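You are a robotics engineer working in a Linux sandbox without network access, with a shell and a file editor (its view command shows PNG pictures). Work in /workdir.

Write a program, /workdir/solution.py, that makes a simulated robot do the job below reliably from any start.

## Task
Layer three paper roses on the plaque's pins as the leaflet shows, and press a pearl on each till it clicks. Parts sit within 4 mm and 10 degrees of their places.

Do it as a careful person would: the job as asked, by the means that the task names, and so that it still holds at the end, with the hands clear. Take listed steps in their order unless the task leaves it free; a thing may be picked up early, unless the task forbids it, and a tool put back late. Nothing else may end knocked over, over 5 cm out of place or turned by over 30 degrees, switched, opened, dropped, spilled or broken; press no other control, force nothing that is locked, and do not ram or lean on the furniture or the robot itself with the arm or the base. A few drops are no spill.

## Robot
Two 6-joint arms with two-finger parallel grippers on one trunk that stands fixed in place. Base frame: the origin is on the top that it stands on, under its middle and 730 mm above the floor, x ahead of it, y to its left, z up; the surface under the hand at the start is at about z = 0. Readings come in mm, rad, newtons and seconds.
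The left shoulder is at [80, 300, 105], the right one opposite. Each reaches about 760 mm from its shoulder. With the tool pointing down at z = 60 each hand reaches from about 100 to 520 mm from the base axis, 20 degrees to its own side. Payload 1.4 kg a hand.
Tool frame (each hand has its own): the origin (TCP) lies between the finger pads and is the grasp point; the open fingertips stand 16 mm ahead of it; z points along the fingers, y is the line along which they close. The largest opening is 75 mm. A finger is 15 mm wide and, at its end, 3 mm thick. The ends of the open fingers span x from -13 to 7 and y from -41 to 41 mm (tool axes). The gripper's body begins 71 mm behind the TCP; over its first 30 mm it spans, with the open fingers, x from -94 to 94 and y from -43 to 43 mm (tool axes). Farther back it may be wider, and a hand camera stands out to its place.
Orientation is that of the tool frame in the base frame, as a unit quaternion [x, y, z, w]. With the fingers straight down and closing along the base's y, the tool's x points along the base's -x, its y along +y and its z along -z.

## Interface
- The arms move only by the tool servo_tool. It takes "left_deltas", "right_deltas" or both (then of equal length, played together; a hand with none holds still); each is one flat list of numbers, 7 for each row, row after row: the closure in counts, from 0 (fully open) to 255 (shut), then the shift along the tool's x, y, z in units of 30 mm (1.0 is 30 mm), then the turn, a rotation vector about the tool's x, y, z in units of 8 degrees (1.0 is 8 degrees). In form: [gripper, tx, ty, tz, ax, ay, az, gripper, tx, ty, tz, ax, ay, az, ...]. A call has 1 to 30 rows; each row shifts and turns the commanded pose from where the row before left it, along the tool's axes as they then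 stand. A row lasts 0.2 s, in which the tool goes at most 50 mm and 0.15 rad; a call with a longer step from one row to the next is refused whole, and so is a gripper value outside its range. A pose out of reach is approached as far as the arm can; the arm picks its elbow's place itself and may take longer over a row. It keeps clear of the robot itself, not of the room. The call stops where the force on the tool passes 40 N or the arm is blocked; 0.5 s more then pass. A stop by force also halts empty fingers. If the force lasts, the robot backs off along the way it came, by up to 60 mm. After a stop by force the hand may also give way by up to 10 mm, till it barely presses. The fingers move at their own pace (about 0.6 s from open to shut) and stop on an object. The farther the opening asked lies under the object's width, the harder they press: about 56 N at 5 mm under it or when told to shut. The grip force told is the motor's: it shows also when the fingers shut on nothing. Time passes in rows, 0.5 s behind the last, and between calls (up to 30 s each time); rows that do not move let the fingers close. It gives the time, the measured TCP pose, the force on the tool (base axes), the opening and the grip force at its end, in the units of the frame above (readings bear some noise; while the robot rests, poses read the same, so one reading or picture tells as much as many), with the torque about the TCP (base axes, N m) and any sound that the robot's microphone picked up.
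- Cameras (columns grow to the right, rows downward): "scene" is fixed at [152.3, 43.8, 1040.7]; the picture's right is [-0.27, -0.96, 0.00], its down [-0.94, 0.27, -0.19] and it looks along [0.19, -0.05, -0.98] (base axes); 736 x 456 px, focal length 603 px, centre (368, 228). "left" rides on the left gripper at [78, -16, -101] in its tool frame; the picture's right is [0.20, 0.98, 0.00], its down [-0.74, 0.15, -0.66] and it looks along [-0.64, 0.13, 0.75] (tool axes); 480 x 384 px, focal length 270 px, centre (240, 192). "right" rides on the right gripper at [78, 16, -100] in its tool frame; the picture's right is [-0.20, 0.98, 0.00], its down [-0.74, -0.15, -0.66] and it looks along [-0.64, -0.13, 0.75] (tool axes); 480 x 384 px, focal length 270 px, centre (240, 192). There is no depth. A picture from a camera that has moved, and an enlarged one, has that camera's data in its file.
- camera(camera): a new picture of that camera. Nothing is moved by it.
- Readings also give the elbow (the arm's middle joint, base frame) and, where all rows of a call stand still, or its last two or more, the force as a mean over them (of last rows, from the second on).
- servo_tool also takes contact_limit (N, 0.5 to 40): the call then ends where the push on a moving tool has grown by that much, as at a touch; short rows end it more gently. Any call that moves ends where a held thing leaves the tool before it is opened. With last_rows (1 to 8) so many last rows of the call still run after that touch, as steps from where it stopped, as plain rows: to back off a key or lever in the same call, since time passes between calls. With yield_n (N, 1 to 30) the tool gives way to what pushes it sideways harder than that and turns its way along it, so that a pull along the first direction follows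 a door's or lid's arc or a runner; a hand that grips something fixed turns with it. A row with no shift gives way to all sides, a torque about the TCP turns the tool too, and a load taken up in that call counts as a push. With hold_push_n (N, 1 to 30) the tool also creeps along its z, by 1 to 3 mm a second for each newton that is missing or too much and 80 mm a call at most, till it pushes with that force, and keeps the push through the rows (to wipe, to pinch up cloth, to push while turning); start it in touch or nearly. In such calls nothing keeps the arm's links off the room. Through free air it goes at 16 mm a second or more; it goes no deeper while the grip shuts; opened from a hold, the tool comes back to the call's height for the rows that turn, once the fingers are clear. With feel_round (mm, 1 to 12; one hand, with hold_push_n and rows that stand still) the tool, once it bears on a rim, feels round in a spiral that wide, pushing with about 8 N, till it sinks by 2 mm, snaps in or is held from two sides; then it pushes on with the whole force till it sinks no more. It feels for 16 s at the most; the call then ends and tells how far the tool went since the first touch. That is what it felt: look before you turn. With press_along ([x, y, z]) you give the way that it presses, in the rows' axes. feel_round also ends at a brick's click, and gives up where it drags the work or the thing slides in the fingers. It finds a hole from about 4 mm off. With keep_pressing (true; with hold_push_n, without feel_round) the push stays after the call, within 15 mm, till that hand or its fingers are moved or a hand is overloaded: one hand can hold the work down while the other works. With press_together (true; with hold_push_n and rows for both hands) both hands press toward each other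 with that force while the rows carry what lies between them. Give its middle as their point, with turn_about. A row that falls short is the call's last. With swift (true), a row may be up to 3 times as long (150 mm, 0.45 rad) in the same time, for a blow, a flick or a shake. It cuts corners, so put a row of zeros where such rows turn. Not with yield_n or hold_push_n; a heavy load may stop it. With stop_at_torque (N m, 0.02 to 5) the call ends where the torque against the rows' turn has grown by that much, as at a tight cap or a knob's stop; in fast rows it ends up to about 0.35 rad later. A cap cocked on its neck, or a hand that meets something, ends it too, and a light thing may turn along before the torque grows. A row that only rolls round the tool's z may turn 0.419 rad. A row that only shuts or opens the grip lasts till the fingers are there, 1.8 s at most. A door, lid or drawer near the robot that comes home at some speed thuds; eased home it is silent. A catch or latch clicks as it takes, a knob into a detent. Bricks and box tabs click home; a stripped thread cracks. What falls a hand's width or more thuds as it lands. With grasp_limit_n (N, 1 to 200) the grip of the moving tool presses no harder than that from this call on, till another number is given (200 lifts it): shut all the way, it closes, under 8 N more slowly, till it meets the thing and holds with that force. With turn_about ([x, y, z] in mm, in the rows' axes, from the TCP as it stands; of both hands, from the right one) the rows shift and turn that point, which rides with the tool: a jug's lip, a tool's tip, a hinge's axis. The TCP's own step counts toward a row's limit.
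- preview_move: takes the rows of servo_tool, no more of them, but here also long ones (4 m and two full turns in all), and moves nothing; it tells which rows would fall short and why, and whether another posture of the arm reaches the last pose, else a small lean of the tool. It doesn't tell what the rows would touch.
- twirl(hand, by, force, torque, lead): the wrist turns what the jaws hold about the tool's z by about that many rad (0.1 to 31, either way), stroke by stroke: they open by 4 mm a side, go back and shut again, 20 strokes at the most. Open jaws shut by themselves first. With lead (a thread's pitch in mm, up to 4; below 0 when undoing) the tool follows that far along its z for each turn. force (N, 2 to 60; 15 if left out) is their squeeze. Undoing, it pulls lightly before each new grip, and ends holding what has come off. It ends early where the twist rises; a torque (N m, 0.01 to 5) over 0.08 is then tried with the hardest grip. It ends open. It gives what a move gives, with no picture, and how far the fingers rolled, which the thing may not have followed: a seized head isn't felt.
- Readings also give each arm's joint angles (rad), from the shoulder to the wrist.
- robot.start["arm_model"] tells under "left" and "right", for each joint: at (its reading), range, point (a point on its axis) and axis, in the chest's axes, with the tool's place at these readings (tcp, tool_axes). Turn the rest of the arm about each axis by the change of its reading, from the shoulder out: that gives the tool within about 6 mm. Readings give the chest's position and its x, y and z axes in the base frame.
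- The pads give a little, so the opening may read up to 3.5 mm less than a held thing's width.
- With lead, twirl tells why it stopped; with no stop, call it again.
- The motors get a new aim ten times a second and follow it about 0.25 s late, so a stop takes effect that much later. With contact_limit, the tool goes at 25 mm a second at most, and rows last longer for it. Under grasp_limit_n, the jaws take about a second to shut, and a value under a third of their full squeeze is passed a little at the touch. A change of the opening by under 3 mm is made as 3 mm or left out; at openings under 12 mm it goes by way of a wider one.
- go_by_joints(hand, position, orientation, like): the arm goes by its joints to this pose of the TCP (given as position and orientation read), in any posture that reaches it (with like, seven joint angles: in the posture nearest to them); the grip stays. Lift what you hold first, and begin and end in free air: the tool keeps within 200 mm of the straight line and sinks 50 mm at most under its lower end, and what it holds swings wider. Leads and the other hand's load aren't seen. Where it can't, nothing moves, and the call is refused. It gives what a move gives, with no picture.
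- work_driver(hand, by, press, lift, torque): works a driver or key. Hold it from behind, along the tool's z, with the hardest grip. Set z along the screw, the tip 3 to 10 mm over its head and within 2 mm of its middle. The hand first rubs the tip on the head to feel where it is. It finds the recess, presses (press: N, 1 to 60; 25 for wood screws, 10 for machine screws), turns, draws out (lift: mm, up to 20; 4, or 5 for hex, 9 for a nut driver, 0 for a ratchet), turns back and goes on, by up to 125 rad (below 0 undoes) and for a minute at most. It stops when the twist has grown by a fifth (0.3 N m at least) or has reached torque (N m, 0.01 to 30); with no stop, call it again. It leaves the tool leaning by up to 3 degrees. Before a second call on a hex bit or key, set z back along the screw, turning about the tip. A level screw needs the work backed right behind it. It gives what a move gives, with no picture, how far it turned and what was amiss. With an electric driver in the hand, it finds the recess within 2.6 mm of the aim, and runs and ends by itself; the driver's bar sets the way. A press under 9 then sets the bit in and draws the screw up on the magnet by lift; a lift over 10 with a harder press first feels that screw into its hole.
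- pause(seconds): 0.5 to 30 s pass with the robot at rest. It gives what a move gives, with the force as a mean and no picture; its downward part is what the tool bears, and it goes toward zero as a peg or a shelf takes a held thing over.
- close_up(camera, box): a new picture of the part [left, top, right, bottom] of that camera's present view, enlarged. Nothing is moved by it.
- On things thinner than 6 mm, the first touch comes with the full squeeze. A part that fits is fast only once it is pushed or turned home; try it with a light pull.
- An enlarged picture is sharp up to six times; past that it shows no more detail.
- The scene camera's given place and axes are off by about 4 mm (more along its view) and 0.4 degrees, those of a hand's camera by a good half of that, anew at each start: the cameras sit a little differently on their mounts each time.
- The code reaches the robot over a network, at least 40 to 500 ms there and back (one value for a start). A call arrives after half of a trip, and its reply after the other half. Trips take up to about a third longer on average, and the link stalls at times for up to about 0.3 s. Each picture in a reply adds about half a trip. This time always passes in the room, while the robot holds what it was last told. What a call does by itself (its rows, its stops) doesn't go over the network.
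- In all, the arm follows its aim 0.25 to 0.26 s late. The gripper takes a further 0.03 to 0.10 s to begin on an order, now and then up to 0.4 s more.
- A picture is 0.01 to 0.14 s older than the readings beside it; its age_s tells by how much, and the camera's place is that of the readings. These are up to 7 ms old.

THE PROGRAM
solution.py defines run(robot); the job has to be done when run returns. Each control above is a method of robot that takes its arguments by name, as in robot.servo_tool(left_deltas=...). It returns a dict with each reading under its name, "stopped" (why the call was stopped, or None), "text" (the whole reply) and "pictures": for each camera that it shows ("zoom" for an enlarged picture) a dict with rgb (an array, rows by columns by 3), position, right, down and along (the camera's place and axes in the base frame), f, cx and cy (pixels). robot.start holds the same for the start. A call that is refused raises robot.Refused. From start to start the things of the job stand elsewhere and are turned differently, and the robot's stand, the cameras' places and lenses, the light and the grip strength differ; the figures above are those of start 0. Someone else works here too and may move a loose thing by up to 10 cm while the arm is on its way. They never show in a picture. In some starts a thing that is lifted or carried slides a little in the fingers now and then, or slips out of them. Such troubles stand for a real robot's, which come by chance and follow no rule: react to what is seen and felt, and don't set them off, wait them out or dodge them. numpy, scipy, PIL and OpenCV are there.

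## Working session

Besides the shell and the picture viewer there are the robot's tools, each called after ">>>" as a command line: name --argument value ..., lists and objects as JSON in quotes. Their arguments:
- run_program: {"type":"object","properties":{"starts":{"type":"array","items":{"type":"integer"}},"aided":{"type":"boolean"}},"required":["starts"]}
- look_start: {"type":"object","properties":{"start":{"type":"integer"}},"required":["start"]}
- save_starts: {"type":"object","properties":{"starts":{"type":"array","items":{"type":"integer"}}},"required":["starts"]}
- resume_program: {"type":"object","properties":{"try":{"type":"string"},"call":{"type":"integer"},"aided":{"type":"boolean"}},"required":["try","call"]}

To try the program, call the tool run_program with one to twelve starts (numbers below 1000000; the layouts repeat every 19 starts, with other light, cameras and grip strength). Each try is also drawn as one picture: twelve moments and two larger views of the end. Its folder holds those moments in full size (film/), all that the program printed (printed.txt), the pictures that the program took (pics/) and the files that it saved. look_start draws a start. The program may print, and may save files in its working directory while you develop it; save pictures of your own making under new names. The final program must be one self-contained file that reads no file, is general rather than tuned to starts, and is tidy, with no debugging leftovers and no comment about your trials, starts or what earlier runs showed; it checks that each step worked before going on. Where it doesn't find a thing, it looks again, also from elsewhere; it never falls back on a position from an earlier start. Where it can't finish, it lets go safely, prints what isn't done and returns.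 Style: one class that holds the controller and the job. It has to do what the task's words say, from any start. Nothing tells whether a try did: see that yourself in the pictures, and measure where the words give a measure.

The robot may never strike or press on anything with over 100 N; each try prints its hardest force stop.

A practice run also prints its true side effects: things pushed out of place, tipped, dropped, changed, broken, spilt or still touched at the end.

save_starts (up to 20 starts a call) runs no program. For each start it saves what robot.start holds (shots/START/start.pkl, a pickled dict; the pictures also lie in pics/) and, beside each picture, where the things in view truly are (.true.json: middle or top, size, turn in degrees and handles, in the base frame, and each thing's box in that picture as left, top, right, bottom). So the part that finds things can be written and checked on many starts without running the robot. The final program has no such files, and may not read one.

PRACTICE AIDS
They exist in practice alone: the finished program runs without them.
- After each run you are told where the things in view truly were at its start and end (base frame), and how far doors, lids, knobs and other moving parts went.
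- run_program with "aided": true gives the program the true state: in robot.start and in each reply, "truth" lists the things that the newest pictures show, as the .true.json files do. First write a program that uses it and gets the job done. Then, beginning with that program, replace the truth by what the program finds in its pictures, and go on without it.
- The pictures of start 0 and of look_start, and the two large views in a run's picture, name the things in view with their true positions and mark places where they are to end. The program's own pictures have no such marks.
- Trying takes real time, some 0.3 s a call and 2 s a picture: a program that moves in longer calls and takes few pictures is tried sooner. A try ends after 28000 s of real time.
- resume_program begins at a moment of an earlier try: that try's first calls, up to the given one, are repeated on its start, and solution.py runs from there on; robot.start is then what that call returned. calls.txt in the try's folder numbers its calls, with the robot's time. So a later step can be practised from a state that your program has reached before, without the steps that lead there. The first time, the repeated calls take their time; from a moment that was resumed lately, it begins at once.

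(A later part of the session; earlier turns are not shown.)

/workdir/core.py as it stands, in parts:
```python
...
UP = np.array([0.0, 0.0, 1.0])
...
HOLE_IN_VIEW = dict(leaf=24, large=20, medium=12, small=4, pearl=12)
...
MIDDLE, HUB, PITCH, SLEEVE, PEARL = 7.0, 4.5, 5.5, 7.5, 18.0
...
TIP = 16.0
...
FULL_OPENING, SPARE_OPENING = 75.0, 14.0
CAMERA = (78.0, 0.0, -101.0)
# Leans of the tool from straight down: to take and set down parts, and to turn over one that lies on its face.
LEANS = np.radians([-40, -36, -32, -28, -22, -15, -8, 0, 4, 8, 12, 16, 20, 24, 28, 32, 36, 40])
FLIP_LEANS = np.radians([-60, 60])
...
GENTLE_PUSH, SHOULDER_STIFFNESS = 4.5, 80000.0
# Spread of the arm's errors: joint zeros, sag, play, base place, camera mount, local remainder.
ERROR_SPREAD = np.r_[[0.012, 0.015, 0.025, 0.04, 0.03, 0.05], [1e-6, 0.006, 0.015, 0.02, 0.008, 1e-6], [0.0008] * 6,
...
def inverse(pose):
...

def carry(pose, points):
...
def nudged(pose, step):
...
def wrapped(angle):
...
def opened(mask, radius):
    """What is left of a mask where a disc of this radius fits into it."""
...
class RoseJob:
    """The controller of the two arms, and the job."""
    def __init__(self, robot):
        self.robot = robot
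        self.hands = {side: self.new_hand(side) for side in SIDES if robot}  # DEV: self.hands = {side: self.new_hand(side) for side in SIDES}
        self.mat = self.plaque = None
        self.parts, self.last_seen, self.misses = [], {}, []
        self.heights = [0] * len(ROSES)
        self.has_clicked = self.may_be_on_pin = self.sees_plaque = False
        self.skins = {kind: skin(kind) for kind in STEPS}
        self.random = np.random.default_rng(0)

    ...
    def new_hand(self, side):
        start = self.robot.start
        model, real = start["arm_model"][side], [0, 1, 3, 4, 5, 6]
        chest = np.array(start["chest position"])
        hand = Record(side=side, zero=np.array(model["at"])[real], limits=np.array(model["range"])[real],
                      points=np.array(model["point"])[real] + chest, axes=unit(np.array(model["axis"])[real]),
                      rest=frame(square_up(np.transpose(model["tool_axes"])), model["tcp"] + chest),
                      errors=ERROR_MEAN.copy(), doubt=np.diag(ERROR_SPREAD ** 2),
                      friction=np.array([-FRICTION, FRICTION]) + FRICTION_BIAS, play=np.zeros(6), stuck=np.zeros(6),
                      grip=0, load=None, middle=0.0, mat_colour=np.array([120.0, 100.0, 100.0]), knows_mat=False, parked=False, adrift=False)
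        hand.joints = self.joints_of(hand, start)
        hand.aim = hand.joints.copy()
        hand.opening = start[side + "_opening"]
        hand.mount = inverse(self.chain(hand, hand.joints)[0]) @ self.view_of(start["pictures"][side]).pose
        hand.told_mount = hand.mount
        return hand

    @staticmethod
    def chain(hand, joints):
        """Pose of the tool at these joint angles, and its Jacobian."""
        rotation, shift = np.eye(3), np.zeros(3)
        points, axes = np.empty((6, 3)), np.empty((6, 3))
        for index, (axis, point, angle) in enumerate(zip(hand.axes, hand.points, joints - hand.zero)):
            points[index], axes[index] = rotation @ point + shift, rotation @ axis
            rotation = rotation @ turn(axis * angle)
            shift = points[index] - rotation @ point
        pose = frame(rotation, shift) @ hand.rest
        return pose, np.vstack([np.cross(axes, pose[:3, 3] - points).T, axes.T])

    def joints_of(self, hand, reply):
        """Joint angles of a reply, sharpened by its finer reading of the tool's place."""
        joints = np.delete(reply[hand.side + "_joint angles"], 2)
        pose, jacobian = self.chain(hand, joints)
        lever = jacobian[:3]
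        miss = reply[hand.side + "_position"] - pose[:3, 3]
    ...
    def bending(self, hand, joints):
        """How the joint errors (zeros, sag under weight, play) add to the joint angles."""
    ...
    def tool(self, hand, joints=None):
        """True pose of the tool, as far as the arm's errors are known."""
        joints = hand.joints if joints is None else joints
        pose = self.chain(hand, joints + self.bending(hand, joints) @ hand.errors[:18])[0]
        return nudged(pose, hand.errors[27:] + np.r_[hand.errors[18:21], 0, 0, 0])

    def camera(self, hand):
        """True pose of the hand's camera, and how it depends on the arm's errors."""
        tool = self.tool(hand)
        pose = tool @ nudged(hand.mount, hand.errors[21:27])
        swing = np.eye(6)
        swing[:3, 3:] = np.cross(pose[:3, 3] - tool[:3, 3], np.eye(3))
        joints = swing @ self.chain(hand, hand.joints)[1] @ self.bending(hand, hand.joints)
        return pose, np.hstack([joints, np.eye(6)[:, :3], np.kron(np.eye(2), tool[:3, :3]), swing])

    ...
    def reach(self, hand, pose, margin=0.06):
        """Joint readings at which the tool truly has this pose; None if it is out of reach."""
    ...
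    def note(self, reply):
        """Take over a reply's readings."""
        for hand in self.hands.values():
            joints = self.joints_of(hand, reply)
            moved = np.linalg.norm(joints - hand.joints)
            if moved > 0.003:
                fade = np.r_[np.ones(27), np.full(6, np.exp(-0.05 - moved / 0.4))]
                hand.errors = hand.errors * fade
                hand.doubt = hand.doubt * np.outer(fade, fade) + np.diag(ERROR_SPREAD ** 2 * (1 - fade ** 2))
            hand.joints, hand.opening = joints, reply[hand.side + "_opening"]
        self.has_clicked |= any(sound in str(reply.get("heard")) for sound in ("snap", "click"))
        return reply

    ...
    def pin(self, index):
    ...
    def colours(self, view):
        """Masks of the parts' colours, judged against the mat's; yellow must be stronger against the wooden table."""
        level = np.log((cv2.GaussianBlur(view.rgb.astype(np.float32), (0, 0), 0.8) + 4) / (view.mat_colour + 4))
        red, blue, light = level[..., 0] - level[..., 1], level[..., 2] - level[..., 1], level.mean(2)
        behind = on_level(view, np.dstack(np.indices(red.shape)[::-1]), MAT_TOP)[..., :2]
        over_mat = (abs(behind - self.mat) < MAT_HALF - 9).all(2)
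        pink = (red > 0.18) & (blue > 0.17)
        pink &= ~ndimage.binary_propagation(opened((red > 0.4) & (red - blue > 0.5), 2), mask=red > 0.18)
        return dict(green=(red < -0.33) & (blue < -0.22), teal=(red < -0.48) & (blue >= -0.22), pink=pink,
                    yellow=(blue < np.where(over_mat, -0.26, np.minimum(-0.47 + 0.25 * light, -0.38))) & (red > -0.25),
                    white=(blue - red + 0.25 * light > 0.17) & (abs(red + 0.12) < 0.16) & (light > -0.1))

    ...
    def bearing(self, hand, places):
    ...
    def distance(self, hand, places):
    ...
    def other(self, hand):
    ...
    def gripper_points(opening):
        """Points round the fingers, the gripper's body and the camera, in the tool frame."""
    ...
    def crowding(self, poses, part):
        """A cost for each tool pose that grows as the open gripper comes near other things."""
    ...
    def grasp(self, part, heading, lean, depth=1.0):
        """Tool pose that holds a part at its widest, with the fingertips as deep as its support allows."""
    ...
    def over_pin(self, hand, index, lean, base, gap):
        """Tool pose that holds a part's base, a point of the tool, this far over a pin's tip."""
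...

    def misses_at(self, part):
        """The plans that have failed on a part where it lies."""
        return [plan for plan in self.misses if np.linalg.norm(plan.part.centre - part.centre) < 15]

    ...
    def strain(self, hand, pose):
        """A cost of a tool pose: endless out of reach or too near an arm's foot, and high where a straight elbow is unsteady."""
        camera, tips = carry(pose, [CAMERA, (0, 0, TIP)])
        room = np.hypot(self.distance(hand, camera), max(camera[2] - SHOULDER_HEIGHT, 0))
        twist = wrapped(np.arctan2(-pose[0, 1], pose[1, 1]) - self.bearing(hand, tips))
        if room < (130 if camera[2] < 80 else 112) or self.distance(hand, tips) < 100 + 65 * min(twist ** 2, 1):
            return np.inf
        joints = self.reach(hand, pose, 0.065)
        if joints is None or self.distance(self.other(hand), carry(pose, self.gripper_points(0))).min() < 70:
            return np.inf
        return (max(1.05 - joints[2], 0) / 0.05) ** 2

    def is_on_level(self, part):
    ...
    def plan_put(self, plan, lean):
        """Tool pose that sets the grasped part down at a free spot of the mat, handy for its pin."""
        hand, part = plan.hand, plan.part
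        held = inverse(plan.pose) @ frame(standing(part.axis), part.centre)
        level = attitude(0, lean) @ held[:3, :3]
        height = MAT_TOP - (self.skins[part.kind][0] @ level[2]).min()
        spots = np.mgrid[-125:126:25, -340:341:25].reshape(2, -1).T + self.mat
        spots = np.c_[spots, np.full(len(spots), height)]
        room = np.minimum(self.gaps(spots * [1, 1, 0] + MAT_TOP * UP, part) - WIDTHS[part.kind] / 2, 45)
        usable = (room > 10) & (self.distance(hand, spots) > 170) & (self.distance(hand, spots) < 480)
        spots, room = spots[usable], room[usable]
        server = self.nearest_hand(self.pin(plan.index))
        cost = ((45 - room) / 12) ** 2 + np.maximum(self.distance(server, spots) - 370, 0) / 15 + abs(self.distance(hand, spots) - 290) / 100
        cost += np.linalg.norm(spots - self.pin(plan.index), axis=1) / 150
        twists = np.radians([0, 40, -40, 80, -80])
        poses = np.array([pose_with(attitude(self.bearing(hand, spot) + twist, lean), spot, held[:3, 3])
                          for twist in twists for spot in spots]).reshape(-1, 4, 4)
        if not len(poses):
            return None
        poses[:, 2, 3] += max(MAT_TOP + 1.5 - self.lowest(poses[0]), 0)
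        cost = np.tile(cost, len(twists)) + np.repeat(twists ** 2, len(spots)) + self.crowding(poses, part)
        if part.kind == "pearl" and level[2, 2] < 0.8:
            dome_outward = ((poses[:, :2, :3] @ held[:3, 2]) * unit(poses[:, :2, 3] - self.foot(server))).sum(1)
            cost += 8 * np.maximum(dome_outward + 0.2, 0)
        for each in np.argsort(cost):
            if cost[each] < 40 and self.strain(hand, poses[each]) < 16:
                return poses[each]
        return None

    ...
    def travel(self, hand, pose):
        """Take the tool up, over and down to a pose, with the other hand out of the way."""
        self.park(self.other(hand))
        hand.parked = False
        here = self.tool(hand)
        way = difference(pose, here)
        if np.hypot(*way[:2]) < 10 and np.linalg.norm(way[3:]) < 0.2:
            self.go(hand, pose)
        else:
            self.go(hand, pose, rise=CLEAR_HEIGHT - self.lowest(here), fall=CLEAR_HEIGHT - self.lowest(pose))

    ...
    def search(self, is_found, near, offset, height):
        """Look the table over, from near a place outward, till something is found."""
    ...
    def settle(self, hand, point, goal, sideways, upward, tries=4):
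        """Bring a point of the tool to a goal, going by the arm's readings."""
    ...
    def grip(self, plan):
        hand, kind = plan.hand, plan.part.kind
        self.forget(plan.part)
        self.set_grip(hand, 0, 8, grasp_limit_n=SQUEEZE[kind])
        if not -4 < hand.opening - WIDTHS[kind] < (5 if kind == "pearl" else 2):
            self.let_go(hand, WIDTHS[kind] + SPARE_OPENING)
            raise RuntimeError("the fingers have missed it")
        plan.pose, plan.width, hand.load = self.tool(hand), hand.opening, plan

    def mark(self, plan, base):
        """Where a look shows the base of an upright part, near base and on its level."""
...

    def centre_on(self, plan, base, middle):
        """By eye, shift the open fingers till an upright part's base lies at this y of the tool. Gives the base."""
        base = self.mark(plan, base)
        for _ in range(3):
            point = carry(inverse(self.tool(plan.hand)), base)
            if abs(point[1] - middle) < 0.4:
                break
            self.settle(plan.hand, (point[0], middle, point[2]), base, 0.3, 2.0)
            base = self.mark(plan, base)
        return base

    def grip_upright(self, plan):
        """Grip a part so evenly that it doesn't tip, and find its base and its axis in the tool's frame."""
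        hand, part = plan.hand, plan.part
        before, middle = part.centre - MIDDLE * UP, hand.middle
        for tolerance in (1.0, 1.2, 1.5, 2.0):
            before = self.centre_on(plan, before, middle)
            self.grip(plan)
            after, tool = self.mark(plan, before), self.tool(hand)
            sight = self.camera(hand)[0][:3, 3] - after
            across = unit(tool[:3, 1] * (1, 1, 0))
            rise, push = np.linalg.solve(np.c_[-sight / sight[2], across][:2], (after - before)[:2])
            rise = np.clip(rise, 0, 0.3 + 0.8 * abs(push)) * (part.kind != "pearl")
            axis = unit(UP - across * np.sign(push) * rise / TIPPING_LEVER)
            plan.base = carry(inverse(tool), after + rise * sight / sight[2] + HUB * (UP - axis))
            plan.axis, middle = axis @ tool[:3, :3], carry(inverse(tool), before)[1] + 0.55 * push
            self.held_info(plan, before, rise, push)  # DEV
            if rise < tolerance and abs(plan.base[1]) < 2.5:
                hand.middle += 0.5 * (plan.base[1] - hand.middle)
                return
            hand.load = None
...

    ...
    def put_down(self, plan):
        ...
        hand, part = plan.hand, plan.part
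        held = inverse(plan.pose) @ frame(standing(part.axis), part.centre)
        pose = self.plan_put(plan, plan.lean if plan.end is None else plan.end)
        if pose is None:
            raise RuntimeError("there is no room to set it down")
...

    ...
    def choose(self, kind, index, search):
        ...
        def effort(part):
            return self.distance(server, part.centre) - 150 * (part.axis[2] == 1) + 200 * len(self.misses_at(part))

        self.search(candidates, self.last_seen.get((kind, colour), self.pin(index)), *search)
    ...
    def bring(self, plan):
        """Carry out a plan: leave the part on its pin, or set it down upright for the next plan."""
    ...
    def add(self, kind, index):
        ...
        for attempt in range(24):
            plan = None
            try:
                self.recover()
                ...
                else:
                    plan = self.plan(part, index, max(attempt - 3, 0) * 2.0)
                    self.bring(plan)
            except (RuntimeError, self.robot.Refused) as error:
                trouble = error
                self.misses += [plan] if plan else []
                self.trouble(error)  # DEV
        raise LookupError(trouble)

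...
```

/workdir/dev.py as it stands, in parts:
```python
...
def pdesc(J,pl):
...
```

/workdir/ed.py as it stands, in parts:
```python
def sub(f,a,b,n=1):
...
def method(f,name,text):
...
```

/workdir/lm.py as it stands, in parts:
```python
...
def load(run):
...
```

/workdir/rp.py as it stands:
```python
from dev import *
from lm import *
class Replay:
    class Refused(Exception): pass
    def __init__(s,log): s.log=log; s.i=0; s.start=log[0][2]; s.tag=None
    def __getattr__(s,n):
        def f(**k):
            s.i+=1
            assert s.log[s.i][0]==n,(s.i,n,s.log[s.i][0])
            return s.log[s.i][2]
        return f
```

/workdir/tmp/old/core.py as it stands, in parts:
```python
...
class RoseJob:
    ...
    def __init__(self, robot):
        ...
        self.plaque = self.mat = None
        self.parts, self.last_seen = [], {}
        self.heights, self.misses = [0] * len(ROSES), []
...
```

```bash
cd /workdir && cat > e1.py <<'E'
from ed import *
# heart rule by share
sub('d_parts.py','''        pink = (red > 0.18) & (blue > 0.17)
        pink &= ~ndimage.binary_propagation(opened((red > 0.4) & (red - blue > 0.5), 2), mask=red > 0.18)
''','''        patches = ndimage.label(red > 0.18)[0]
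        scarlet = np.bincount(patches.ravel(), ((red > 0.4) & (red - blue > 0.5)).ravel()) > 0.22 * np.bincount(patches.ravel())
        pink = (red > 0.18) & (blue > 0.17) & ~scarlet[patches]
''')
# tool offset
sub('a_head.py','base place, camera mount, local remainder','base place, tool mount, local remainder')
sub('b_arm.py','''        pose = self.chain(hand, joints + self.bending(hand, joints) @ hand.errors[:18])[0]
''','''        pose = self.chain(hand, joints + self.bending(hand, joints) @ hand.errors[:18])[0] @ nudged(np.eye(4), hand.errors[21:27])
''')
sub('b_arm.py','''        pose = tool @ nudged(hand.mount, hand.errors[21:27])
''','''        pose = tool @ hand.mount
''')
sub('b_arm.py','np.kron(np.eye(2), tool[:3, :3]), swing])','swing @ np.kron(np.eye(2), tool[:3, :3]), swing])')
sub('b_arm.py','''np.r_[hand.errors[18:21], 0, 0, 0])
        outward''','''np.r_[hand.errors[18:21], 0, 0, 0]) @ inverse(nudged(np.eye(4), hand.errors[21:27]))
        outward''')
# taboo of goals
sub('b_arm.py','grip=0, load=None, middle=0.0,','grip=0, load=None, goal=None, misses=[], middle=0.0,')
sub('a_head.py',"self.parts, self.last_seen, self.misses = [], {}, []","self.parts, self.last_seen = [], {}")
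sub('f_round.py','''        hand.parked = False
        here''','''        hand.parked, hand.goal = False, pose
        here''')
method('e_plan.py','misses_at','''
    @staticmethod
    def aversion(hand, poses):
        """A cost for each tool pose that is like one at which a step of this hand has failed."""
        cost = np.zeros(len(poses))
        for miss in hand.misses:
            apart = np.linalg.norm(poses[:, :2, 3] - miss[:2, 3], axis=1)
            cost += 10 * np.exp(((poses[:, :3, :3] * miss[:3, :3]).sum((1, 2)) - 3) / 0.15 - (apart / 40) ** 2)
        return cost
''')
method('e_plan.py','plan','''
    def options(self, part, attempt):
        """Ways to take a part, each with its cost: hand, pose, lean, and the lean to set it down with, if it must be."""
        ways = [(heading, lean, depth) for heading in np.radians(np.arange(0, 360, 10)) for lean in LEANS for depth in (1.0, 0.55)]
        poses = np.array([self.grasp(part, *way) for way in ways])
        ready = part.axis[2] == 1 and self.is_on_level(part)
        ends = FLIP_LEANS if part.axis[2] < -0.3 and part.kind != "pearl" else LEANS
        costs = self.crowding(poses, part) + 2 * max(attempt - 3, 0) * self.random.random(len(poses)) ** 0.3
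        for hand in self.hands.values():
            for (heading, lean, depth), pose, cost in zip(ways, poses, costs + self.aversion(hand, poses)):
                tilt = np.arctan2(part.axis[:2] @ (np.cos(heading), np.sin(heading)), part.axis[2])
                skew = np.arcsin(abs(pose[:3, 1] @ part.axis))
                twist = wrapped(heading - self.bearing(hand, part.centre))
                cost += 3 * (depth < 1) + 2 * abs(lean) + 0.7 * twist ** 2 + self.distance(hand, part.centre) / 400
                if ready and 0 <= lean <= np.radians(HOLE_IN_VIEW[part.kind]):
                    yield cost + 3 * lean, hand, pose, lean, None
                cost += 7 + 2 * attempt * ready
                for end in ends[np.argsort(abs(ends - lean - tilt))[:3]]:
                    left = np.hypot(lean + tilt - end, skew)
                    if part.kind != "pearl" or left < np.radians(29):
                        yield cost + 2 * abs(end) + (left / 0.17) ** 2 + (skew / 0.14) ** 2, hand, pose, lean, end
                if part.kind == "pearl" and part.axis[2] < 0.8:
                    yield cost + 18 + (min(skew, np.pi / 2 - skew) / 0.25) ** 2, hand, pose, lean, lean

    def plan(self, part, index, attempt):
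        """The best grasp of a part, to take it to a pin or else to set it down upright and within better reach."""
        best, least, strains = None, np.inf, {}
        for cost, hand, pose, lean, end in sorted(self.options(part, attempt), key=lambda option: option[0]):
            if cost >= least:
                break
            plan = Record(part=part, hand=hand, pose=pose, lean=lean, end=end, index=index)
            picking, putting = (hand.side, pose.tobytes()), (hand.side, end, lean)
            if picking not in strains:
                strains[picking] = self.strain(hand, pose)
            if putting not in strains and strains[picking] < np.inf:
                if end is None:
                    strains[putting] = self.strain(hand, self.over_pin(hand, index, lean, (0, 0, TIP + 6), 4))
                else:
                    strains[putting] = self.plan_put(plan, end)[0]
            cost += strains[picking] * (1.0 if end is None else 0.4) + strains.get(putting, 0)
            if cost < least:
                best, least = plan, cost
        if best is None:
            raise RuntimeError("no hand can take it where it lies")
        return best
''')
sub('e_plan.py','''        if joints is None or self.distance(self.other(hand), carry(pose, self.gripper_points(0))).min() < 70:
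''','''        bulk = carry(pose, [*self.gripper_points(0), WRIST])
        if joints is None or min(self.distance(self.other(hand), bulk).min(), np.hypot(*bulk[:, :2].T).min()) < 70:
''')
sub('e_plan.py','too near an arm\'s foot, and high','too near the robot, and high')
sub('a_head.py','CAMERA = (78.0, 0.0, -101.0)','CAMERA, WRIST = (78.0, 0.0, -101.0), (0.0, 0.0, -200.0)')
sub('e_plan.py','"""Tool pose that sets the grasped part down at a free spot of the mat, handy for its pin."""','"""Cost and tool pose of setting the grasped part down at a free spot of the mat, handy for its pin."""')
sub('e_plan.py','''        if not len(poses):
            return None
''','''        if not len(poses):
            return np.inf, None
''')
sub('e_plan.py',"+ self.crowding(poses, part)\n        if part.kind","+ self.crowding(poses, part) + self.aversion(hand, poses)\n        if part.kind")
sub('e_plan.py','''                return poses[each]
        return None''','''                return cost[each], poses[each]
        return np.inf, None''')
sub('g_hold.py',"plan.lean if plan.end is None else plan.end)\n","plan.lean if plan.end is None else plan.end)[1]\n")
sub('h_job.py','''            return self.distance(server, part.centre) - 150 * (part.axis[2] == 1) + 200 * len(self.misses_at(part))
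''','''            misses = sum(np.linalg.norm(miss[:2, 3] - part.centre[:2]) < 20 for hand in self.hands.values() for miss in hand.misses)
            return self.distance(server, part.centre) - 150 * (part.axis[2] == 1) + 200 * misses
''')
sub('h_job.py','''            plan = None
            try:''','''            try:''')
sub('h_job.py','''                    plan = self.plan(part, index, max(attempt - 3, 0) * 2.0)
                    self.bring(plan)
''','''                    self.bring(self.plan(part, index, attempt))
''')
sub('h_job.py','''                self.misses += [plan] if plan else []
''','''                for hand in self.hands.values():
                    hand.misses += [] if hand.parked else [hand.goal]
''')
# pearl width
sub('g_hold.py','(5 if kind == "pearl" else 2)','(7 if kind == "pearl" else 2)')
# centring holds x and z too
method('g_hold.py','centre_on','''
    def centre_on(self, plan, base, wanted):
        """By eye, shift the open fingers till an upright part's base lies at a point of the tool. Gives the base."""
        base = self.mark(plan, base)
        for _ in range(3):
            point = carry(inverse(self.tool(plan.hand)), base)
            is_off = abs(point - wanted) > (1.8, 0.4, 1.8)
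            if not is_off.any():
                break
            self.settle(plan.hand, np.where(is_off, wanted, point), base, 0.3, 2.0)
            base = self.mark(plan, base)
        return base
''')
sub('g_hold.py','''        before, middle = part.centre - MIDDLE * UP, hand.middle
''','''        before = part.centre - MIDDLE * UP
        wanted = carry(inverse(plan.pose), before)
        wanted[1] = hand.middle
''')
sub('g_hold.py','self.centre_on(plan, before, middle)','self.centre_on(plan, before, wanted)')
sub('g_hold.py','plan.axis, middle = axis','plan.axis, wanted[1] = axis')
sub('g_hold.py','abs(plan.base[1]) < 2.5','abs(plan.base[1]) < 3.5')
E
python e1.py && sh build.sh && grep -n "bad\|misses" core.py | cut -c1-160; cat t70.py | tail -12 >/dev/null; cat > t70.py <<'E'
from rp import *
log=load('019_start13')
class Rb: start=log[0][2]
J=RoseJob(Rb); H=J.hands['left']
def test(mat,plq,kind,index,c,axis=UP,n=3,heights=(1,1,1),att=0):
    J.mat=np.array(mat,float); J.plaque=np.array([*plq,0.]); J.heights=list(heights)
    for h in J.hands.values(): h.misses=[]
    p=Record(kind=kind,colour='pink',centre=np.array(c,float),axis=np.array(axis,float),sightings=[]); J.parts=[p]
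    for k in range(n):
        try:
            t=time.time(); pl=J.plan(p,index,att); s=''
            if pl.end is not None: cs,po=J.plan_put(pl,pl.end); s=f'put {cs:.1f} {po[:3,3].round()}'
            print(kind,index,c,pdesc(J,pl),s,f'{time.time()-t:.1f}s'); pl.hand.misses.append(pl.pose)
        except RuntimeError as e: print(c,e); break
if __name__=='__main__':
  test((390,10),(340,10),'medium',2,(325,270,16),n=1); test((390,10),(340,10),'medium',2,(264,196,16),n=1)
  test((390,10),(340,10),'small',2,(325,270,16),n=1); test((390,10),(340,10),'small',2,(525,300,16),n=1); test((390,10),(340,10),'small',0,(525,-300,16),n=1)
  test((270,110),(220,110),'pearl',1,(319,-50,15.9),(.69,-.72,0),n=3)
  for c in ([149.7,-218.2,7],[150,-180,7],[170,-300,7],[150,0,7],[150,-120,7]): test((390,-110),(340,-110),'large',0,c,n=2)
E
python t70.py
```

```text
medium 2 (325, 270, 16) left head -10 (bear -6 r 267) lean 12 end None crowd 0.0  1.1s
medium 2 (264, 196, 16) left head -30 (bear -27 r 229) lean 12 end None crowd 0.0  1.3sTraceback (most recent call last):
  File "/workdir/e1.py", line 23, in <module>
    sub('a_head.py',"self.parts, self.last_seen, self.misses = [], {}, []","self.parts, self.last_seen = [], {}")
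    ~~~^^^^^^^^^^^^^^^^^^^^^^^^^^^^^^^^^^^^^^^^^^^^^^^^^^^^^^^^^^^^^^^^^^^^^^^^^^^^^^^^^^^^^^^^^^^^^^^^^^^^^^^^^^
  File "/workdir/ed.py", line 2, in sub
    s=open('/workdir/src/'+f).read(); assert s.count(a)==n,(f,a,s.count(a)); open('/workdir/src/'+f,'w').write(s.replace(a,b))
                                             ^^^^^^^^^^^^^
AssertionError: ('a_head.py', 'self.parts, self.last_seen, self.misses = [], {}, []', 0)
Traceback (most recent call last):
  File "/workdir/t70.py", line 17, in <module>
    test((390,10),(340,10),'small',2,(325,270,16),n=1); test((390,10),(340,10),'small',2,(525,300,16),n=1); test((390,10),(340,10),'small',0,(525,-300,16),n=1)
    ~~~~^^^^^^^^^^^^^^^^^^^^^^^^^^^^^^^^^^^^^^^^^^^^^^
  File "/workdir/t70.py", line 12, in test
    if pl.end is not None: cs,po=J.plan_put(pl,pl.end); s=f'put {cs:.1f} {po[:3,3].round()}'
                           ^^^^^
ValueError: too many values to unpack (expected 2)
```

```bash
cd /workdir && cp tmp/src022/*.py src/ && sed -i "s/^sub('a_head.py',\"self.parts, self.last_seen/sub('b_arm.py',\"self.parts, self.last_seen/" e1.py && python e1.py && sh build.sh && python t70.py
```

```text
medium 2 (325, 270, 16) left head -10 (bear -6 r 267) lean 12 end None crowd 0.0  1.4s
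medium 2 (264, 196, 16) left head -30 (bear -27 r 229) lean 12 end None crowd 0.0  1.4s
small 2 (325, 270, 16) left head -10 (bear -6 r 267) lean 12 end 12 crowd 0.0 put 8.6 [ 265. -130.   29.] 9.8s
small 2 (525, 300, 16) left head -0 (bear 0 r 465) lean 12 end 12 crowd 0.0 put 8.6 [ 265. -130.   29.] 8.7s
small 0 (525, -300, 16) right head -0 (bear 0 r 465) lean 12 end 12 crowd 0.0 put 10.9 [ 265. -155.   29.] 9.4s
pearl 1 (319, -50, 15.9) right head -50 (bear 44 r 360) lean -40 end 40 crowd 0.0 put 1.6 [166. -62.  27.] 0.7s
pearl 1 (319, -50, 15.9) right head 130 (bear 44 r 360) lean 40 end -40 crowd 0.0 put 3.5 [179. -58.  28.] 0.7s
pearl 1 (319, -50, 15.9) right head -40 (bear 44 r 360) lean -40 end 40 crowd 0.0 put 1.6 [167. -63.  27.] 1.0s
large 0 [149.7, -218.2, 7] right head 70 (bear 42 r 121) lean -28 end -22 crowd 0.0 put 1.9 [ 341. -300.   30.] 3.7s
large 0 [149.7, -218.2, 7] right head 20 (bear 42 r 121) lean -32 end -28 crowd 0.0 put 2.1 [ 317. -300.   30.] 3.4s
large 0 [150, -180, 7] right head 100 (bear 53 r 150) lean 0 end None crowd 0.0  0.2s
large 0 [150, -180, 7] left head -70 (bear -79 r 488) lean 16 end None crowd 0.0  0.4s
large 0 [170, -300, 7] right head -0 (bear 0 r 110) lean -36 end -32 crowd 0.0 put 2.4 [ 342. -302.   30.] 2.6s
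large 0 [170, -300, 7] right head 10 (bear 0 r 110) lean -36 end -32 crowd 0.0 put 2.4 [ 342. -302.   30.] 5.3s
large 0 [150, 0, 7] right head 70 (bear 73 r 313) lean 0 end None crowd 0.0  0.3s
large 0 [150, 0, 7] right head 120 (bear 73 r 313) lean 0 end None crowd 0.0  0.3s
large 0 [150, -120, 7] right head 60 (bear 63 r 201) lean 0 end None crowd 0.0  0.3s
large 0 [150, -120, 7] right head 110 (bear 63 r 201) lean 0 end None crowd 0.0  0.3s
```

```bash
cd /workdir && grep -v "^\[[^]]*\]    found\|centred\|lined\|sunk\|check\|unnamed" runs/022_start901/out.txt | cut -c1-190 | sed -n 1,110p
```

```text
[ 81   162]   inspect True medium yellow [ 357.1 -248.1   16. ] tilt 0 az 0 n2 q[0.99 0.98 0.   0.  ]
[ 84   172]   grip opening 35.2
[ 85   176] TROUBLE TypeError("unsupported operand type(s) for -: 'NoneType' and 'float'") ['leg', 'chain']
[ 86   178]   put_down
[ 95   191]   put at [263.53 -54.35  19.51]
[101   209]   inspect True large yellow [267.6 290.8  16. ] tilt 0 az 180 n2 q[1.   0.98 0.07 0.  ]
[106   222]   grip opening 45.6
[110   238]    !! servo_tool None ['heard: thud']
[114   248] DROPPED large at [470. 410.] ['large yellow [448.6 405.6  16. ] tilt 180 az -180 n1 q[0.96 0.97 0.   0.  ]']
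[119   262]   inspect True leaf green [ 293.3 -211.    16. ] tilt 0 az 0 n2 q[0.99 0.91 0.   0.  ]
[122   272]   grip opening 57.2
[126   288]    !! servo_tool None ['heard: thud']
[130   297] DROPPED leaf at [ 410. -190.] ['leaf green [ 390.4 -194.1   16. ] tilt 180 az -180 n1 q[0.99 0.83 0.   0.  ]']
[134   307]   inspect True medium yellow [269.1 -50.9  16. ] tilt 0 az 0 n2 q[0.98 0.99 0.   0.  ]
[140   322]   grip opening 34.8
[141   327] TROUBLE TypeError("unsupported operand type(s) for -: 'NoneType' and 'float'") ['leg', 'chain']
[142   329]   put_down
[154   348]   put at [264.82 -54.    21.91]
[161   370]   inspect True large teal [430.4 339.6  16. ] tilt 0 az -0 n2 q[1.   0.95 0.   0.  ]
[163   378]   grip opening 46.0
[168   398]    !! servo_tool None ['heard: thud']
[172   407] DROPPED large at [430. 310.] ['large teal [410.2 310.1  16. ] tilt 180 az 0 n1 q[0.99 0.94 0.   0.  ]']
[178   425]   inspect True leaf green [465.7 -81.1  16. ] tilt 0 az 180 n2 q[0.99 0.9  0.   0.  ]
[184   440]   grip opening 56.8
[188   459]    !! servo_tool None ['heard: thud']
[192   469] DROPPED leaf at [430. -90.] ['leaf green [ 408.1 -101.3   16. ] tilt 172 az -157 n1 q[0.84 0.91 0.01 0.  ]']
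[192   469] ===== leaf 0
[192   469] plan leaf green [199.9 437.6  10.2] tilt 19 az -25 n1 q[0.88 0.97 0.05 0.  ] | left head -20 (bear 45 r 181) lean -15 end 4 crowd 0.0 0.3s
[197   482]   inspect True leaf green [200.5 439.8   8.4] tilt 8 az 4 n2 q[1.   0.94 0.02 0.  ]
[199   491]   grip opening 57.6
[199   491]   put_down
[208   506]   put at [314.75 296.83  18.58]
[208   506] plan leaf green [317.1 295.4  16. ] tilt 0 az 180 n1 q[0.99 0.93 0.   0.  ] | left head -0 (bear -4 r 246) lean 0 end None crowd 0.0 0.3s
[212   512]   inspect True leaf green [317.1 295.6  16. ] tilt 0 az 0 n2 q[1.   0.93 0.   0.  ]
[234   546]   grip opening 57.6
[236   546]   hold [ 2.55 -0.8  18.8 ] rise 0.81 push -1.51 clarity 3.62
[260   578]   seated True (-0.25, np.float64(2.772050366919424))
[260   578] ===== leaf 1
[260   578] plan leaf green [ 408.1 -101.3   16. ] tilt 172 az -157 n1 q[0.84 0.91 0.01 0.  ] | left head -170 (bear -51 r 532) lean -40 end 60 crowd 0.0 1.0s
[265   590]   inspect False leaf green [ 409.7 -100.7   16. ] tilt 180 az -180 n1 q[0.99 0.82 0.   0.  ]
[265   590] plan leaf green [ 409.7 -100.7   16. ] tilt 180 az -180 n1 q[0.99 0.82 0.   0.  ] | left head -170 (bear -51 r 532) lean -40 end 60 crowd 0.0 0.3s
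[269   596]   inspect False leaf green [409.1 -99.7  16. ] tilt 169 az 124 n1 q[0.99 0.85 0.   0.  ]
[269   596] plan leaf green [409.1 -99.7  16. ] tilt 169 az 124 n1 q[0.99 0.85 0.   0.  ] | left head 70 (bear -51 r 531) lean -40 end 60 crowd 0.0 1.1s
[275   616]   inspect False leaf green [ 409.8 -100.9   16. ] tilt 180 az 0 n1 q[0.99 0.82 0.   0.  ]
[275   616] plan leaf green [ 409.8 -100.9   16. ] tilt 180 az 0 n1 q[0.99 0.82 0.   0.  ] | left head -170 (bear -51 r 532) lean -40 end 60 crowd 0.0 0.3s
[281   636]   inspect False leaf green [ 409.8 -100.8   16. ] tilt 180 az 0 n1 q[1.   0.82 0.   0.  ]
[281   636] plan leaf green [ 409.8 -100.8   16. ] tilt 180 az 0 n1 q[1.   0.82 0.   0.  ] | left head -170 (bear -51 r 532) lean -40 end 60 crowd 0.0 0.3s
[285   642]   inspect False leaf green [ 409.6 -100.8   16. ] tilt 180 az -180 n1 q[1.   0.82 0.   0.  ]
[285   642] plan leaf green [ 409.6 -100.8   16. ] tilt 180 az -180 n1 q[1.   0.82 0.   0.  ] | left head -170 (bear -51 r 532) lean -40 end 60 crowd 0.0 0.3s
[289   647]   inspect False leaf green [ 409.6 -100.8   16. ] tilt 180 az 0 n1 q[0.99 0.82 0.   0.  ]
[289   647] plan leaf green [ 409.6 -100.8   16. ] tilt 180 az 0 n1 q[0.99 0.82 0.   0.  ] | left head -170 (bear -51 r 532) lean -40 end 60 crowd 0.0 0.3s
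[293   653]   inspect False leaf green [ 409.5 -100.5   16. ] tilt 180 az -0 n1 q[0.99 0.82 0.   0.  ]
[293   653] plan leaf green [ 409.5 -100.5   16. ] tilt 180 az -0 n1 q[0.99 0.82 0.   0.  ] | left head -170 (bear -51 r 532) lean -40 end 60 crowd 0.0 0.3s
[297   658]   inspect False leaf green [ 409.7 -100.8   16. ] tilt 180 az 180 n1 q[0.99 0.82 0.   0.  ]
[297   658] plan leaf green [ 409.7 -100.8   16. ] tilt 180 az 180 n1 q[0.99 0.82 0.   0.  ] | left head -170 (bear -51 r 532) lean -40 end 60 crowd 0.0 0.3s
[301   664]   inspect False leaf green [ 409.5 -100.6   16. ] tilt 180 az -0 n1 q[0.99 0.82 0.   0.  ]
[301   664] plan leaf green [ 409.5 -100.6   16. ] tilt 180 az -0 n1 q[0.99 0.82 0.   0.  ] | right head -100 (bear 29 r 386) lean -40 end 60 crowd 0.2 0.4s
[307   686]   inspect False leaf green [ 409.4 -101.5   16. ] tilt 172 az -123 n1 q[0.99 0.83 0.   0.  ]
[307   686] plan leaf green [ 409.4 -101.5   16. ] tilt 172 az -123 n1 q[0.99 0.83 0.   0.  ] | left head -170 (bear -51 r 532) lean -40 end 60 crowd 0.0 1.3s
[313   709]   inspect False leaf green [ 409.6 -100.5   16. ] tilt 180 az 0 n1 q[0.99 0.82 0.   0.  ]
[313   709] plan leaf green [ 409.6 -100.5   16. ] tilt 180 az 0 n1 q[0.99 0.82 0.   0.  ] | right head -100 (bear 29 r 386) lean -40 end 60 crowd 0.3 0.3s
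[319   731]   inspect False leaf green [ 409.7 -100.9   16. ] tilt 180 az 0 n1 q[0.99 0.81 0.   0.  ]
[319   731] plan leaf green [ 409.7 -100.9   16. ] tilt 180 az 0 n1 q[0.99 0.81 0.   0.  ] | right head -100 (bear 29 r 386) lean -40 end 60 crowd 0.0 0.3s
[323   736]   inspect True leaf green [ 409.4 -101.8   16. ] tilt 169 az -100 n2 q[0.99 0.86 0.   0.  ]
[327   752]   grip opening 72.0
[327   752] TROUBLE RuntimeError('the fingers have missed it') ['grip', 'grip']
[327   752] plan leaf green [ 390.4 -194.1   16. ] tilt 180 az -180 n1 q[0.99 0.83 0.   0.  ] | right head 110 (bear 16 r 333) lean -40 end 60 crowd 0.0 0.3s
[332   767]   inspect False leaf green [ 393.7 -193.    16. ] tilt 172 az 170 n1 q[0.99 0.85 0.   0.  ]
[332   767] plan leaf green [ 393.7 -193.    16. ] tilt 172 az 170 n1 q[0.99 0.85 0.   0.  ] | right head 110 (bear 16 r 336) lean -40 end 60 crowd 0.0 1.7s
[336   774]   inspect True leaf green [ 393.3 -193.3   16. ] tilt 170 az 170 n2 q[0.99 0.86 0.   0.  ]
[344   796]   grip opening 72.0
[344   796] TROUBLE RuntimeError('the fingers have missed it') ['grip', 'grip']
[347   802] plan leaf green [ 400.3 -202.5   16. ] tilt 172 az -152 n1 q[0.99 0.91 0.   0.  ] | right head -110 (bear 14 r 340) lean -40 end 60 crowd 10.0 2.5s
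[352   816]   inspect False leaf green [ 401.7 -203.2   16. ] tilt 170 az -88 n1 q[0.99 0.85 0.   0.  ]
[352   816] plan leaf green [ 401.7 -203.2   16. ] tilt 170 az -88 n1 q[0.99 0.85 0.   0.  ] | right head -100 (bear 14 r 341) lean -40 end 60 crowd 10.0 1.2s
[356   823]   inspect True leaf green [ 402.3 -203.5   16. ] tilt 169 az -73 n2 q[1.   0.86 0.02 0.  ]
[359   833]   grip opening 56.8
[359   833]   put_down
[367   850]   put at [363.36 -77.69  54.16]
[371   856] plan leaf green [346.1 -94.2  16. ] tilt 0 az 180 n1 q[0.99 0.91 0.   0.  ] | left head -60 (bear -56 r 489) lean 24 end None crowd 0.0 0.3s
[377   876]   inspect True leaf green [346.1 -94.2  16. ] tilt 0 az 0 n2 q[1.   0.91 0.12 0.  ]
[391   901]   grip opening 56.8
[393   901]   hold [ 8.21 -2.23 18.08] rise 1.36 push -1.33 clarity 2.86
[407   923]   grip opening 56.8
[409   923]   hold [ 9.86 -1.5  19.23] rise 0.23 push -0.19 clarity 2.95
[428   951]   seated True (-0.5, np.float64(2.9244030104154235))
[428   951] ===== leaf 2
[428   951] plan leaf green [424.1 -97.6  16. ] tilt 174 az -145 n1 q[0.96 0.95 0.01 0.  ] | left head -170 (bear -49 r 539) lean -40 end 60 crowd 0.0 1.0s
[433   964]   inspect False leaf green [424.7 -96.7  16. ] tilt 173 az 168 n1 q[0.99 0.84 0.   0.  ]
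[433   964] plan leaf green [424.7 -96.7  16. ] tilt 173 az 168 n1 q[0.99 0.84 0.   0.  ] | right head 160 (bear 28 r 401) lean -40 end 60 crowd 0.0 0.9s
[440   991]   inspect False leaf green [424.8 -97.6  16. ] tilt 172 az -111 n1 q[0.99 0.85 0.   0.  ]
[440   991] plan leaf green [424.8 -97.6  16. ] tilt 172 az -111 n1 q[0.99 0.85 0.   0.  ] | right head -90 (bear 28 r 401) lean -40 end 60 crowd 0.0 0.7s
[446  1010]   inspect False leaf green [425.4 -98.2  16. ] tilt 169 az -81 n1 q[1.   0.85 0.   0.  ]
[446  1010] plan leaf green [425.4 -98.2  16. ] tilt 169 az -81 n1 q[1.   0.85 0.   0.  ] | right head -90 (bear 28 r 401) lean -40 end 60 crowd 0.0 0.7s
[450  1016]   inspect True leaf green [426.3 -97.2  16. ] tilt 169 az -31 n2 q[0.99 0.86 0.   0.  ]
[458  1038]   grip opening 72.4
[458  1038] TROUBLE RuntimeError('the fingers have missed it') ['grip', 'grip']
[462  1046] plan leaf green [425.9 -93.5  16. ] tilt 170 az 170 n1 q[0.99 0.91 0.02 0.  ] | left head -170 (bear -49 r 537) lean -40 end 60 crowd 0.0 0.9s
[468  1067]   inspect False leaf green [427.5 -92.9  16. ] tilt 172 az 97 n1 q[1.   0.83 0.   0.  ]
[468  1067] plan leaf green [427.5 -92.9  16. ] tilt 172 az 97 n1 q[1.   0.83 0.   0.  ] | right head 150 (bear 28 r 406) lean -36 end 60 crowd 0.0 1.7s
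[475  1093]   inspect False leaf green [427.5 -93.3  16. ] tilt 180 az 0 n1 q[0.99 0.82 0.   0.  ]
[475  1093] plan leaf green [427.5 -93.3  16. ] tilt 180 az 0 n1 q[0.99 0.82 0.   0.  ] | left head -170 (bear -49 r 538) lean -40 end 60 crowd 0.0 0.4s
[483  1118]   inspect False leaf green [427.  -94.7  16. ] tilt 169 az -108 n1 q[0.99 0.83 0.   0.  ]
[483  1118] plan leaf green [427.  -94.7  16. ] tilt 169 az -108 n1 q[0.99 0.83 0.   0.  ] | left head -170 (bear -49 r 538) lean -40 end 60 crowd 0.0 2.0s
[488  1126]   inspect False leaf green [426.9 -92.6  16.3] tilt 167 az 120 n1 q[0.99 0.85 0.   0.  ]
[488  1126] plan leaf green [426.9 -92.6  16.3] tilt 167 az 120 n1 q[0.99 0.85 0.   0.  ] | right head 110 (bear 28 r 405) lean -32 end 60 crowd 3.9 2.5s
[495  1153]   inspect False leaf green [426.1 -94.1  16. ] tilt 170 az -166 n1 q[0.99 0.85 0.   0.  ]
[495  1153] plan leaf green [426.1 -94.1  16. ] tilt 170 az -166 n1 q[0.99 0.85 0.   0.  ] | left head -170 (bear -49 r 537) lean -40 end 60 crowd 0.0 1.6s
[502  1178]   inspect False leaf green [427.6 -92.7  16. ] tilt 169 az 84 n1 q[1.   0.84 0.   0.  ]
[502  1178] plan leaf green [427.6 -92.7  16. ] tilt 169 az 84 n1 q[1.   0.84 0.   0.  ] | right head 120 (bear 28 r 406) lean -32 end 60 crowd 0.0 0.9s
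```

```bash
cd /workdir && cat > t76.py <<'E'
from rp import *
ims=[]
for run in sys.argv[1:]:
    log=load(run)
    for i,(n,k,r) in enumerate(log):
        if n=='servo_tool' and 'grasp_limit_n' in k:
            side='left' if 'left_deltas' in k else 'right'
            j=max(j for j in range(i) if log[j][0]=='close_up'); v=log[j][1]['view']
            if v['why']!='inspect': continue
            nx=log[i+1][2][side+'_opening'], log[i+2][2][side+'_opening']
            R=Rotation.from_quat(r[side+'_orientation']).as_matrix()
            print(run,i,k['tag'],'open',r[side+'_opening'],nx,'force',r[side+'_grip_force'],'lean',round(np.degrees(np.arccos(-R[2,2]))),'tipz',round(r[side+'_position'][2]+16*R[2,2],1),'F',r[side+'_contact_force'])
E
python t76.py 022_start901 022_start903 019_start901 019_start903| cut -c1-170; python lm.py 022_start901 4 320 322 323 335 336 355 356 449 450
```

```text
022_start901 84 ('flip', 'medium') open 35.2 (35.2, 35.2) force 7.8 lean 36 tipz 16.0 F [-0.3, -0.8, 0.6]
022_start901 106 ('flip', 'large') open 45.6 (45.6, 45.6) force 4.2 lean 38 tipz 16.9 F [0.6, 0.4, 0.0]
022_start901 122 ('flip', 'leaf') open 57.2 (57.2, 57.2) force 6.9 lean 37 tipz 17.5 F [0.1, 0.3, 0.1]
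022_start901 140 ('flip', 'medium') open 34.8 (34.8, 34.8) force 8.1 lean 34 tipz 21.6 F [-0.4, -4.0, 0.5]
022_start901 163 ('flip', 'large') open 46.0 (46.0, 46.0) force 2.4 lean 35 tipz 14.9 F [0.3, -0.4, 0.0]
022_start901 184 ('flip', 'leaf') open 56.8 (56.8, 56.8) force 5.9 lean 34 tipz 17.1 F [-5.5, -5.7, -1.0]Traceback (most recent call last):
  File "/workdir/t76.py", line 10, in <module>
    nx=log[i+1][2][side+'_opening'], log[i+2][2][side+'_opening']
                                     ~~~~~~~~~~~^^^^^^^^^^^^^^^^^
KeyError: 'left_opening'
```

View /workdir/tmp/a.png

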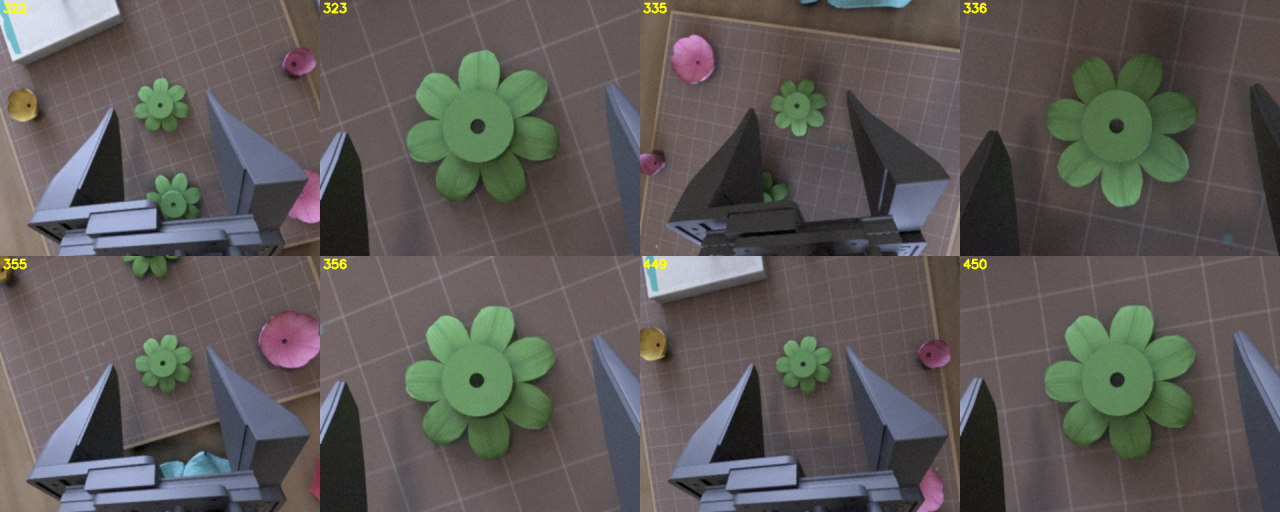

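```bash
cd /workdir && cat > t76.py <<'E'
from rp import *
import re
for run in sys.argv[1:]:
    log=load(run); txt=open(glob.glob(f'runs/{run}')[0]+'/out.txt').read().split('\n')
    class Rb: start=log[0][2]
    J=RoseJob(Rb)
    for i,(n,k,r) in enumerate(log):
        if n=='servo_tool' and 'grasp_limit_n' in k:
            side='left' if 'left_deltas' in k else 'right'; H=J.hands[side]
            j=max(j for j in range(i) if log[j][0]=='close_up'); v=log[j][1]['view']
            if v['why']!='inspect': continue
            nx=[e[2].get(side+'_opening') for e in log[i+1:i+4]]
            T0=J.chain(H,J.joints_of(H,log[j-1 if side+'_position' in log[j-1][2] else j-2][2]))[0]; T1=J.chain(H,J.joints_of(H,r))[0]
            T=v['tool']@inverse(T0)@T1
            ins=[l for l in txt if l.startswith(f'[{j:3d} ') and 'inspect' in l]
            if not ins: continue
            m=re.search(r'inspect True (\w+) \w+ \[(.*?)\] tilt (\d+)',ins[0]); c=np.array(m[2].split(),float)
            low=carry(T,[(7,0,16),(-4,0,16)])[:,2].min()
            print(run[-3:],i,m[1],'tilt',m[3],'open',r[side+'_opening'],nx,'lean',round(np.degrees(np.arccos(-T[2,2]))*np.sign(-T[2,0])),'low',round(low-9,1),'part in tool',carry(inverse(T),c).round(1),'F',r[side+'_contact_force'])
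E
python t76.py 022_start901 022_start903 019_start901 019_start903| cut -c1-170
```

```text
901 84 medium tilt 0 open 35.2 [35.2, 35.2, 35.2] lean -37 low 5.2 part in tool [-5.7 -0.5 12.5] F [-0.3, -0.8, 0.6]
901 106 large tilt 0 open 45.6 [45.6, 45.6, 45.6] lean -37 low 4.2 part in tool [-5.  -1.1 11.8] F [0.6, 0.4, 0.0]
901 122 leaf tilt 0 open 57.2 [57.2, 57.2, 57.2] lean -37 low 5.3 part in tool [-5.6 -0.  12.7] F [0.1, 0.3, 0.1]
901 140 medium tilt 0 open 34.8 [34.8, 34.8, 34.8] lean -36 low 9.6 part in tool [-8.1  1.1 16.2] F [-0.4, -4.0, 0.5]
901 163 large tilt 0 open 46.0 [46.0, 46.0, 46.0] lean -36 low 4.9 part in tool [-5.  -1.  12.8] F [0.3, -0.4, 0.0]
901 184 leaf tilt 0 open 56.8 [56.8, 56.8, 56.8] lean -36 low 7.6 part in tool [-7.8  2.1 14. ] F [-5.5, -5.7, -1.0]
901 199 leaf tilt 8 open 57.6 [57.6, None, 57.6] lean -15 low -4.3 part in tool [-1.1 -0.3 13. ] F [-1.1, -0.5, -0.1]
901 325 leaf tilt 169 open 0.0 [72.0, 72.0, 72.0] lean -40 low 12.8 part in tool [-3.3 -2.1 24.2] F [-0.5, 0.8, 0.8]
901 342 leaf tilt 170 open 0.0 [71.6, 72.0, 72.0] lean -43 low 10.9 part in tool [-5.2  3.9 20.1] F [-1.1, 0.0, 2.7]
901 359 leaf tilt 169 open 56.8 [56.8, 56.8, None] lean -40 low 3.2 part in tool [-0.  -1.1 14.4] F [1.0, -0.4, -0.8]
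901 456 leaf tilt 169 open 22.0 [72.4, 72.4, 72.4] lean -42 low 10.6 part in tool [-8.2 -1.4 17.1] F [-0.5, 0.3, 1.3]
901 568 leaf tilt 168 open 28.8 [72.4, 72.4, 72.4] lean -40 low 18.0 part in tool [-5.6  2.  29.1] F [2.2, 2.2, 4.4]
901 605 large tilt 0 open 46.0 [46.0, None, 46.0] lean 9 low 4.1 part in tool [ 1.3  0.9 13.9] F [-6.8, -1.2, 0.2]
901 680 large tilt 180 open 44.0 [18.4, 0.8, 52.0] lean -39 low 5.8 part in tool [-1.1 -0.8 16.9] F [-1.6, -2.2, -0.6]
901 699 large tilt 180 open 0.0 [61.2, 61.2, 61.2] lean -43 low 14.6 part in tool [-7.7 -4.1 23.1] F [-1.8, -0.2, 4.3]
901 713 large tilt 180 open 44.8 [24.8, 0.0, 52.8] lean -40 low 5.4 part in tool [-1.5 -0.8 16. ] F [1.1, 1.0, 2.3]
901 732 large tilt 180 open 0.0 [60.8, 60.8, 60.8] lean -41 low 10.9 part in tool [-4.8 -0.2 20.6] F [-3.7, 0.6, 3.5]
901 749 large tilt 180 open 24.4 [61.2, 61.2, 61.2] lean -41 low 12.3 part in tool [-6.   5.1 20.6] F [-1.4, -0.8, 6.8]Traceback (most recent call last):
  File "/workdir/t76.py", line 13, in <module>
    T0=J.chain(H,J.joints_of(H,log[j-1 if side+'_position' in log[j-1][2] else j-2][2]))[0]; T1=J.chain(H,J.joints_of(H,r))[0]
                 ~~~~~~~~~~~^^^^^^^^^^^^^^^^^^^^^^^^^^^^^^^^^^^^^^^^^^^^^^^^^^^^^^^^^^^
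  File "/workdir/core.py", line 270, in joints_of
    joints = np.delete(reply[hand.side + "_joint angles"], 2)
                       ~~~~~^^^^^^^^^^^^^^^^^^^^^^^^^^^^^
KeyError: 'left_joint angles'
```

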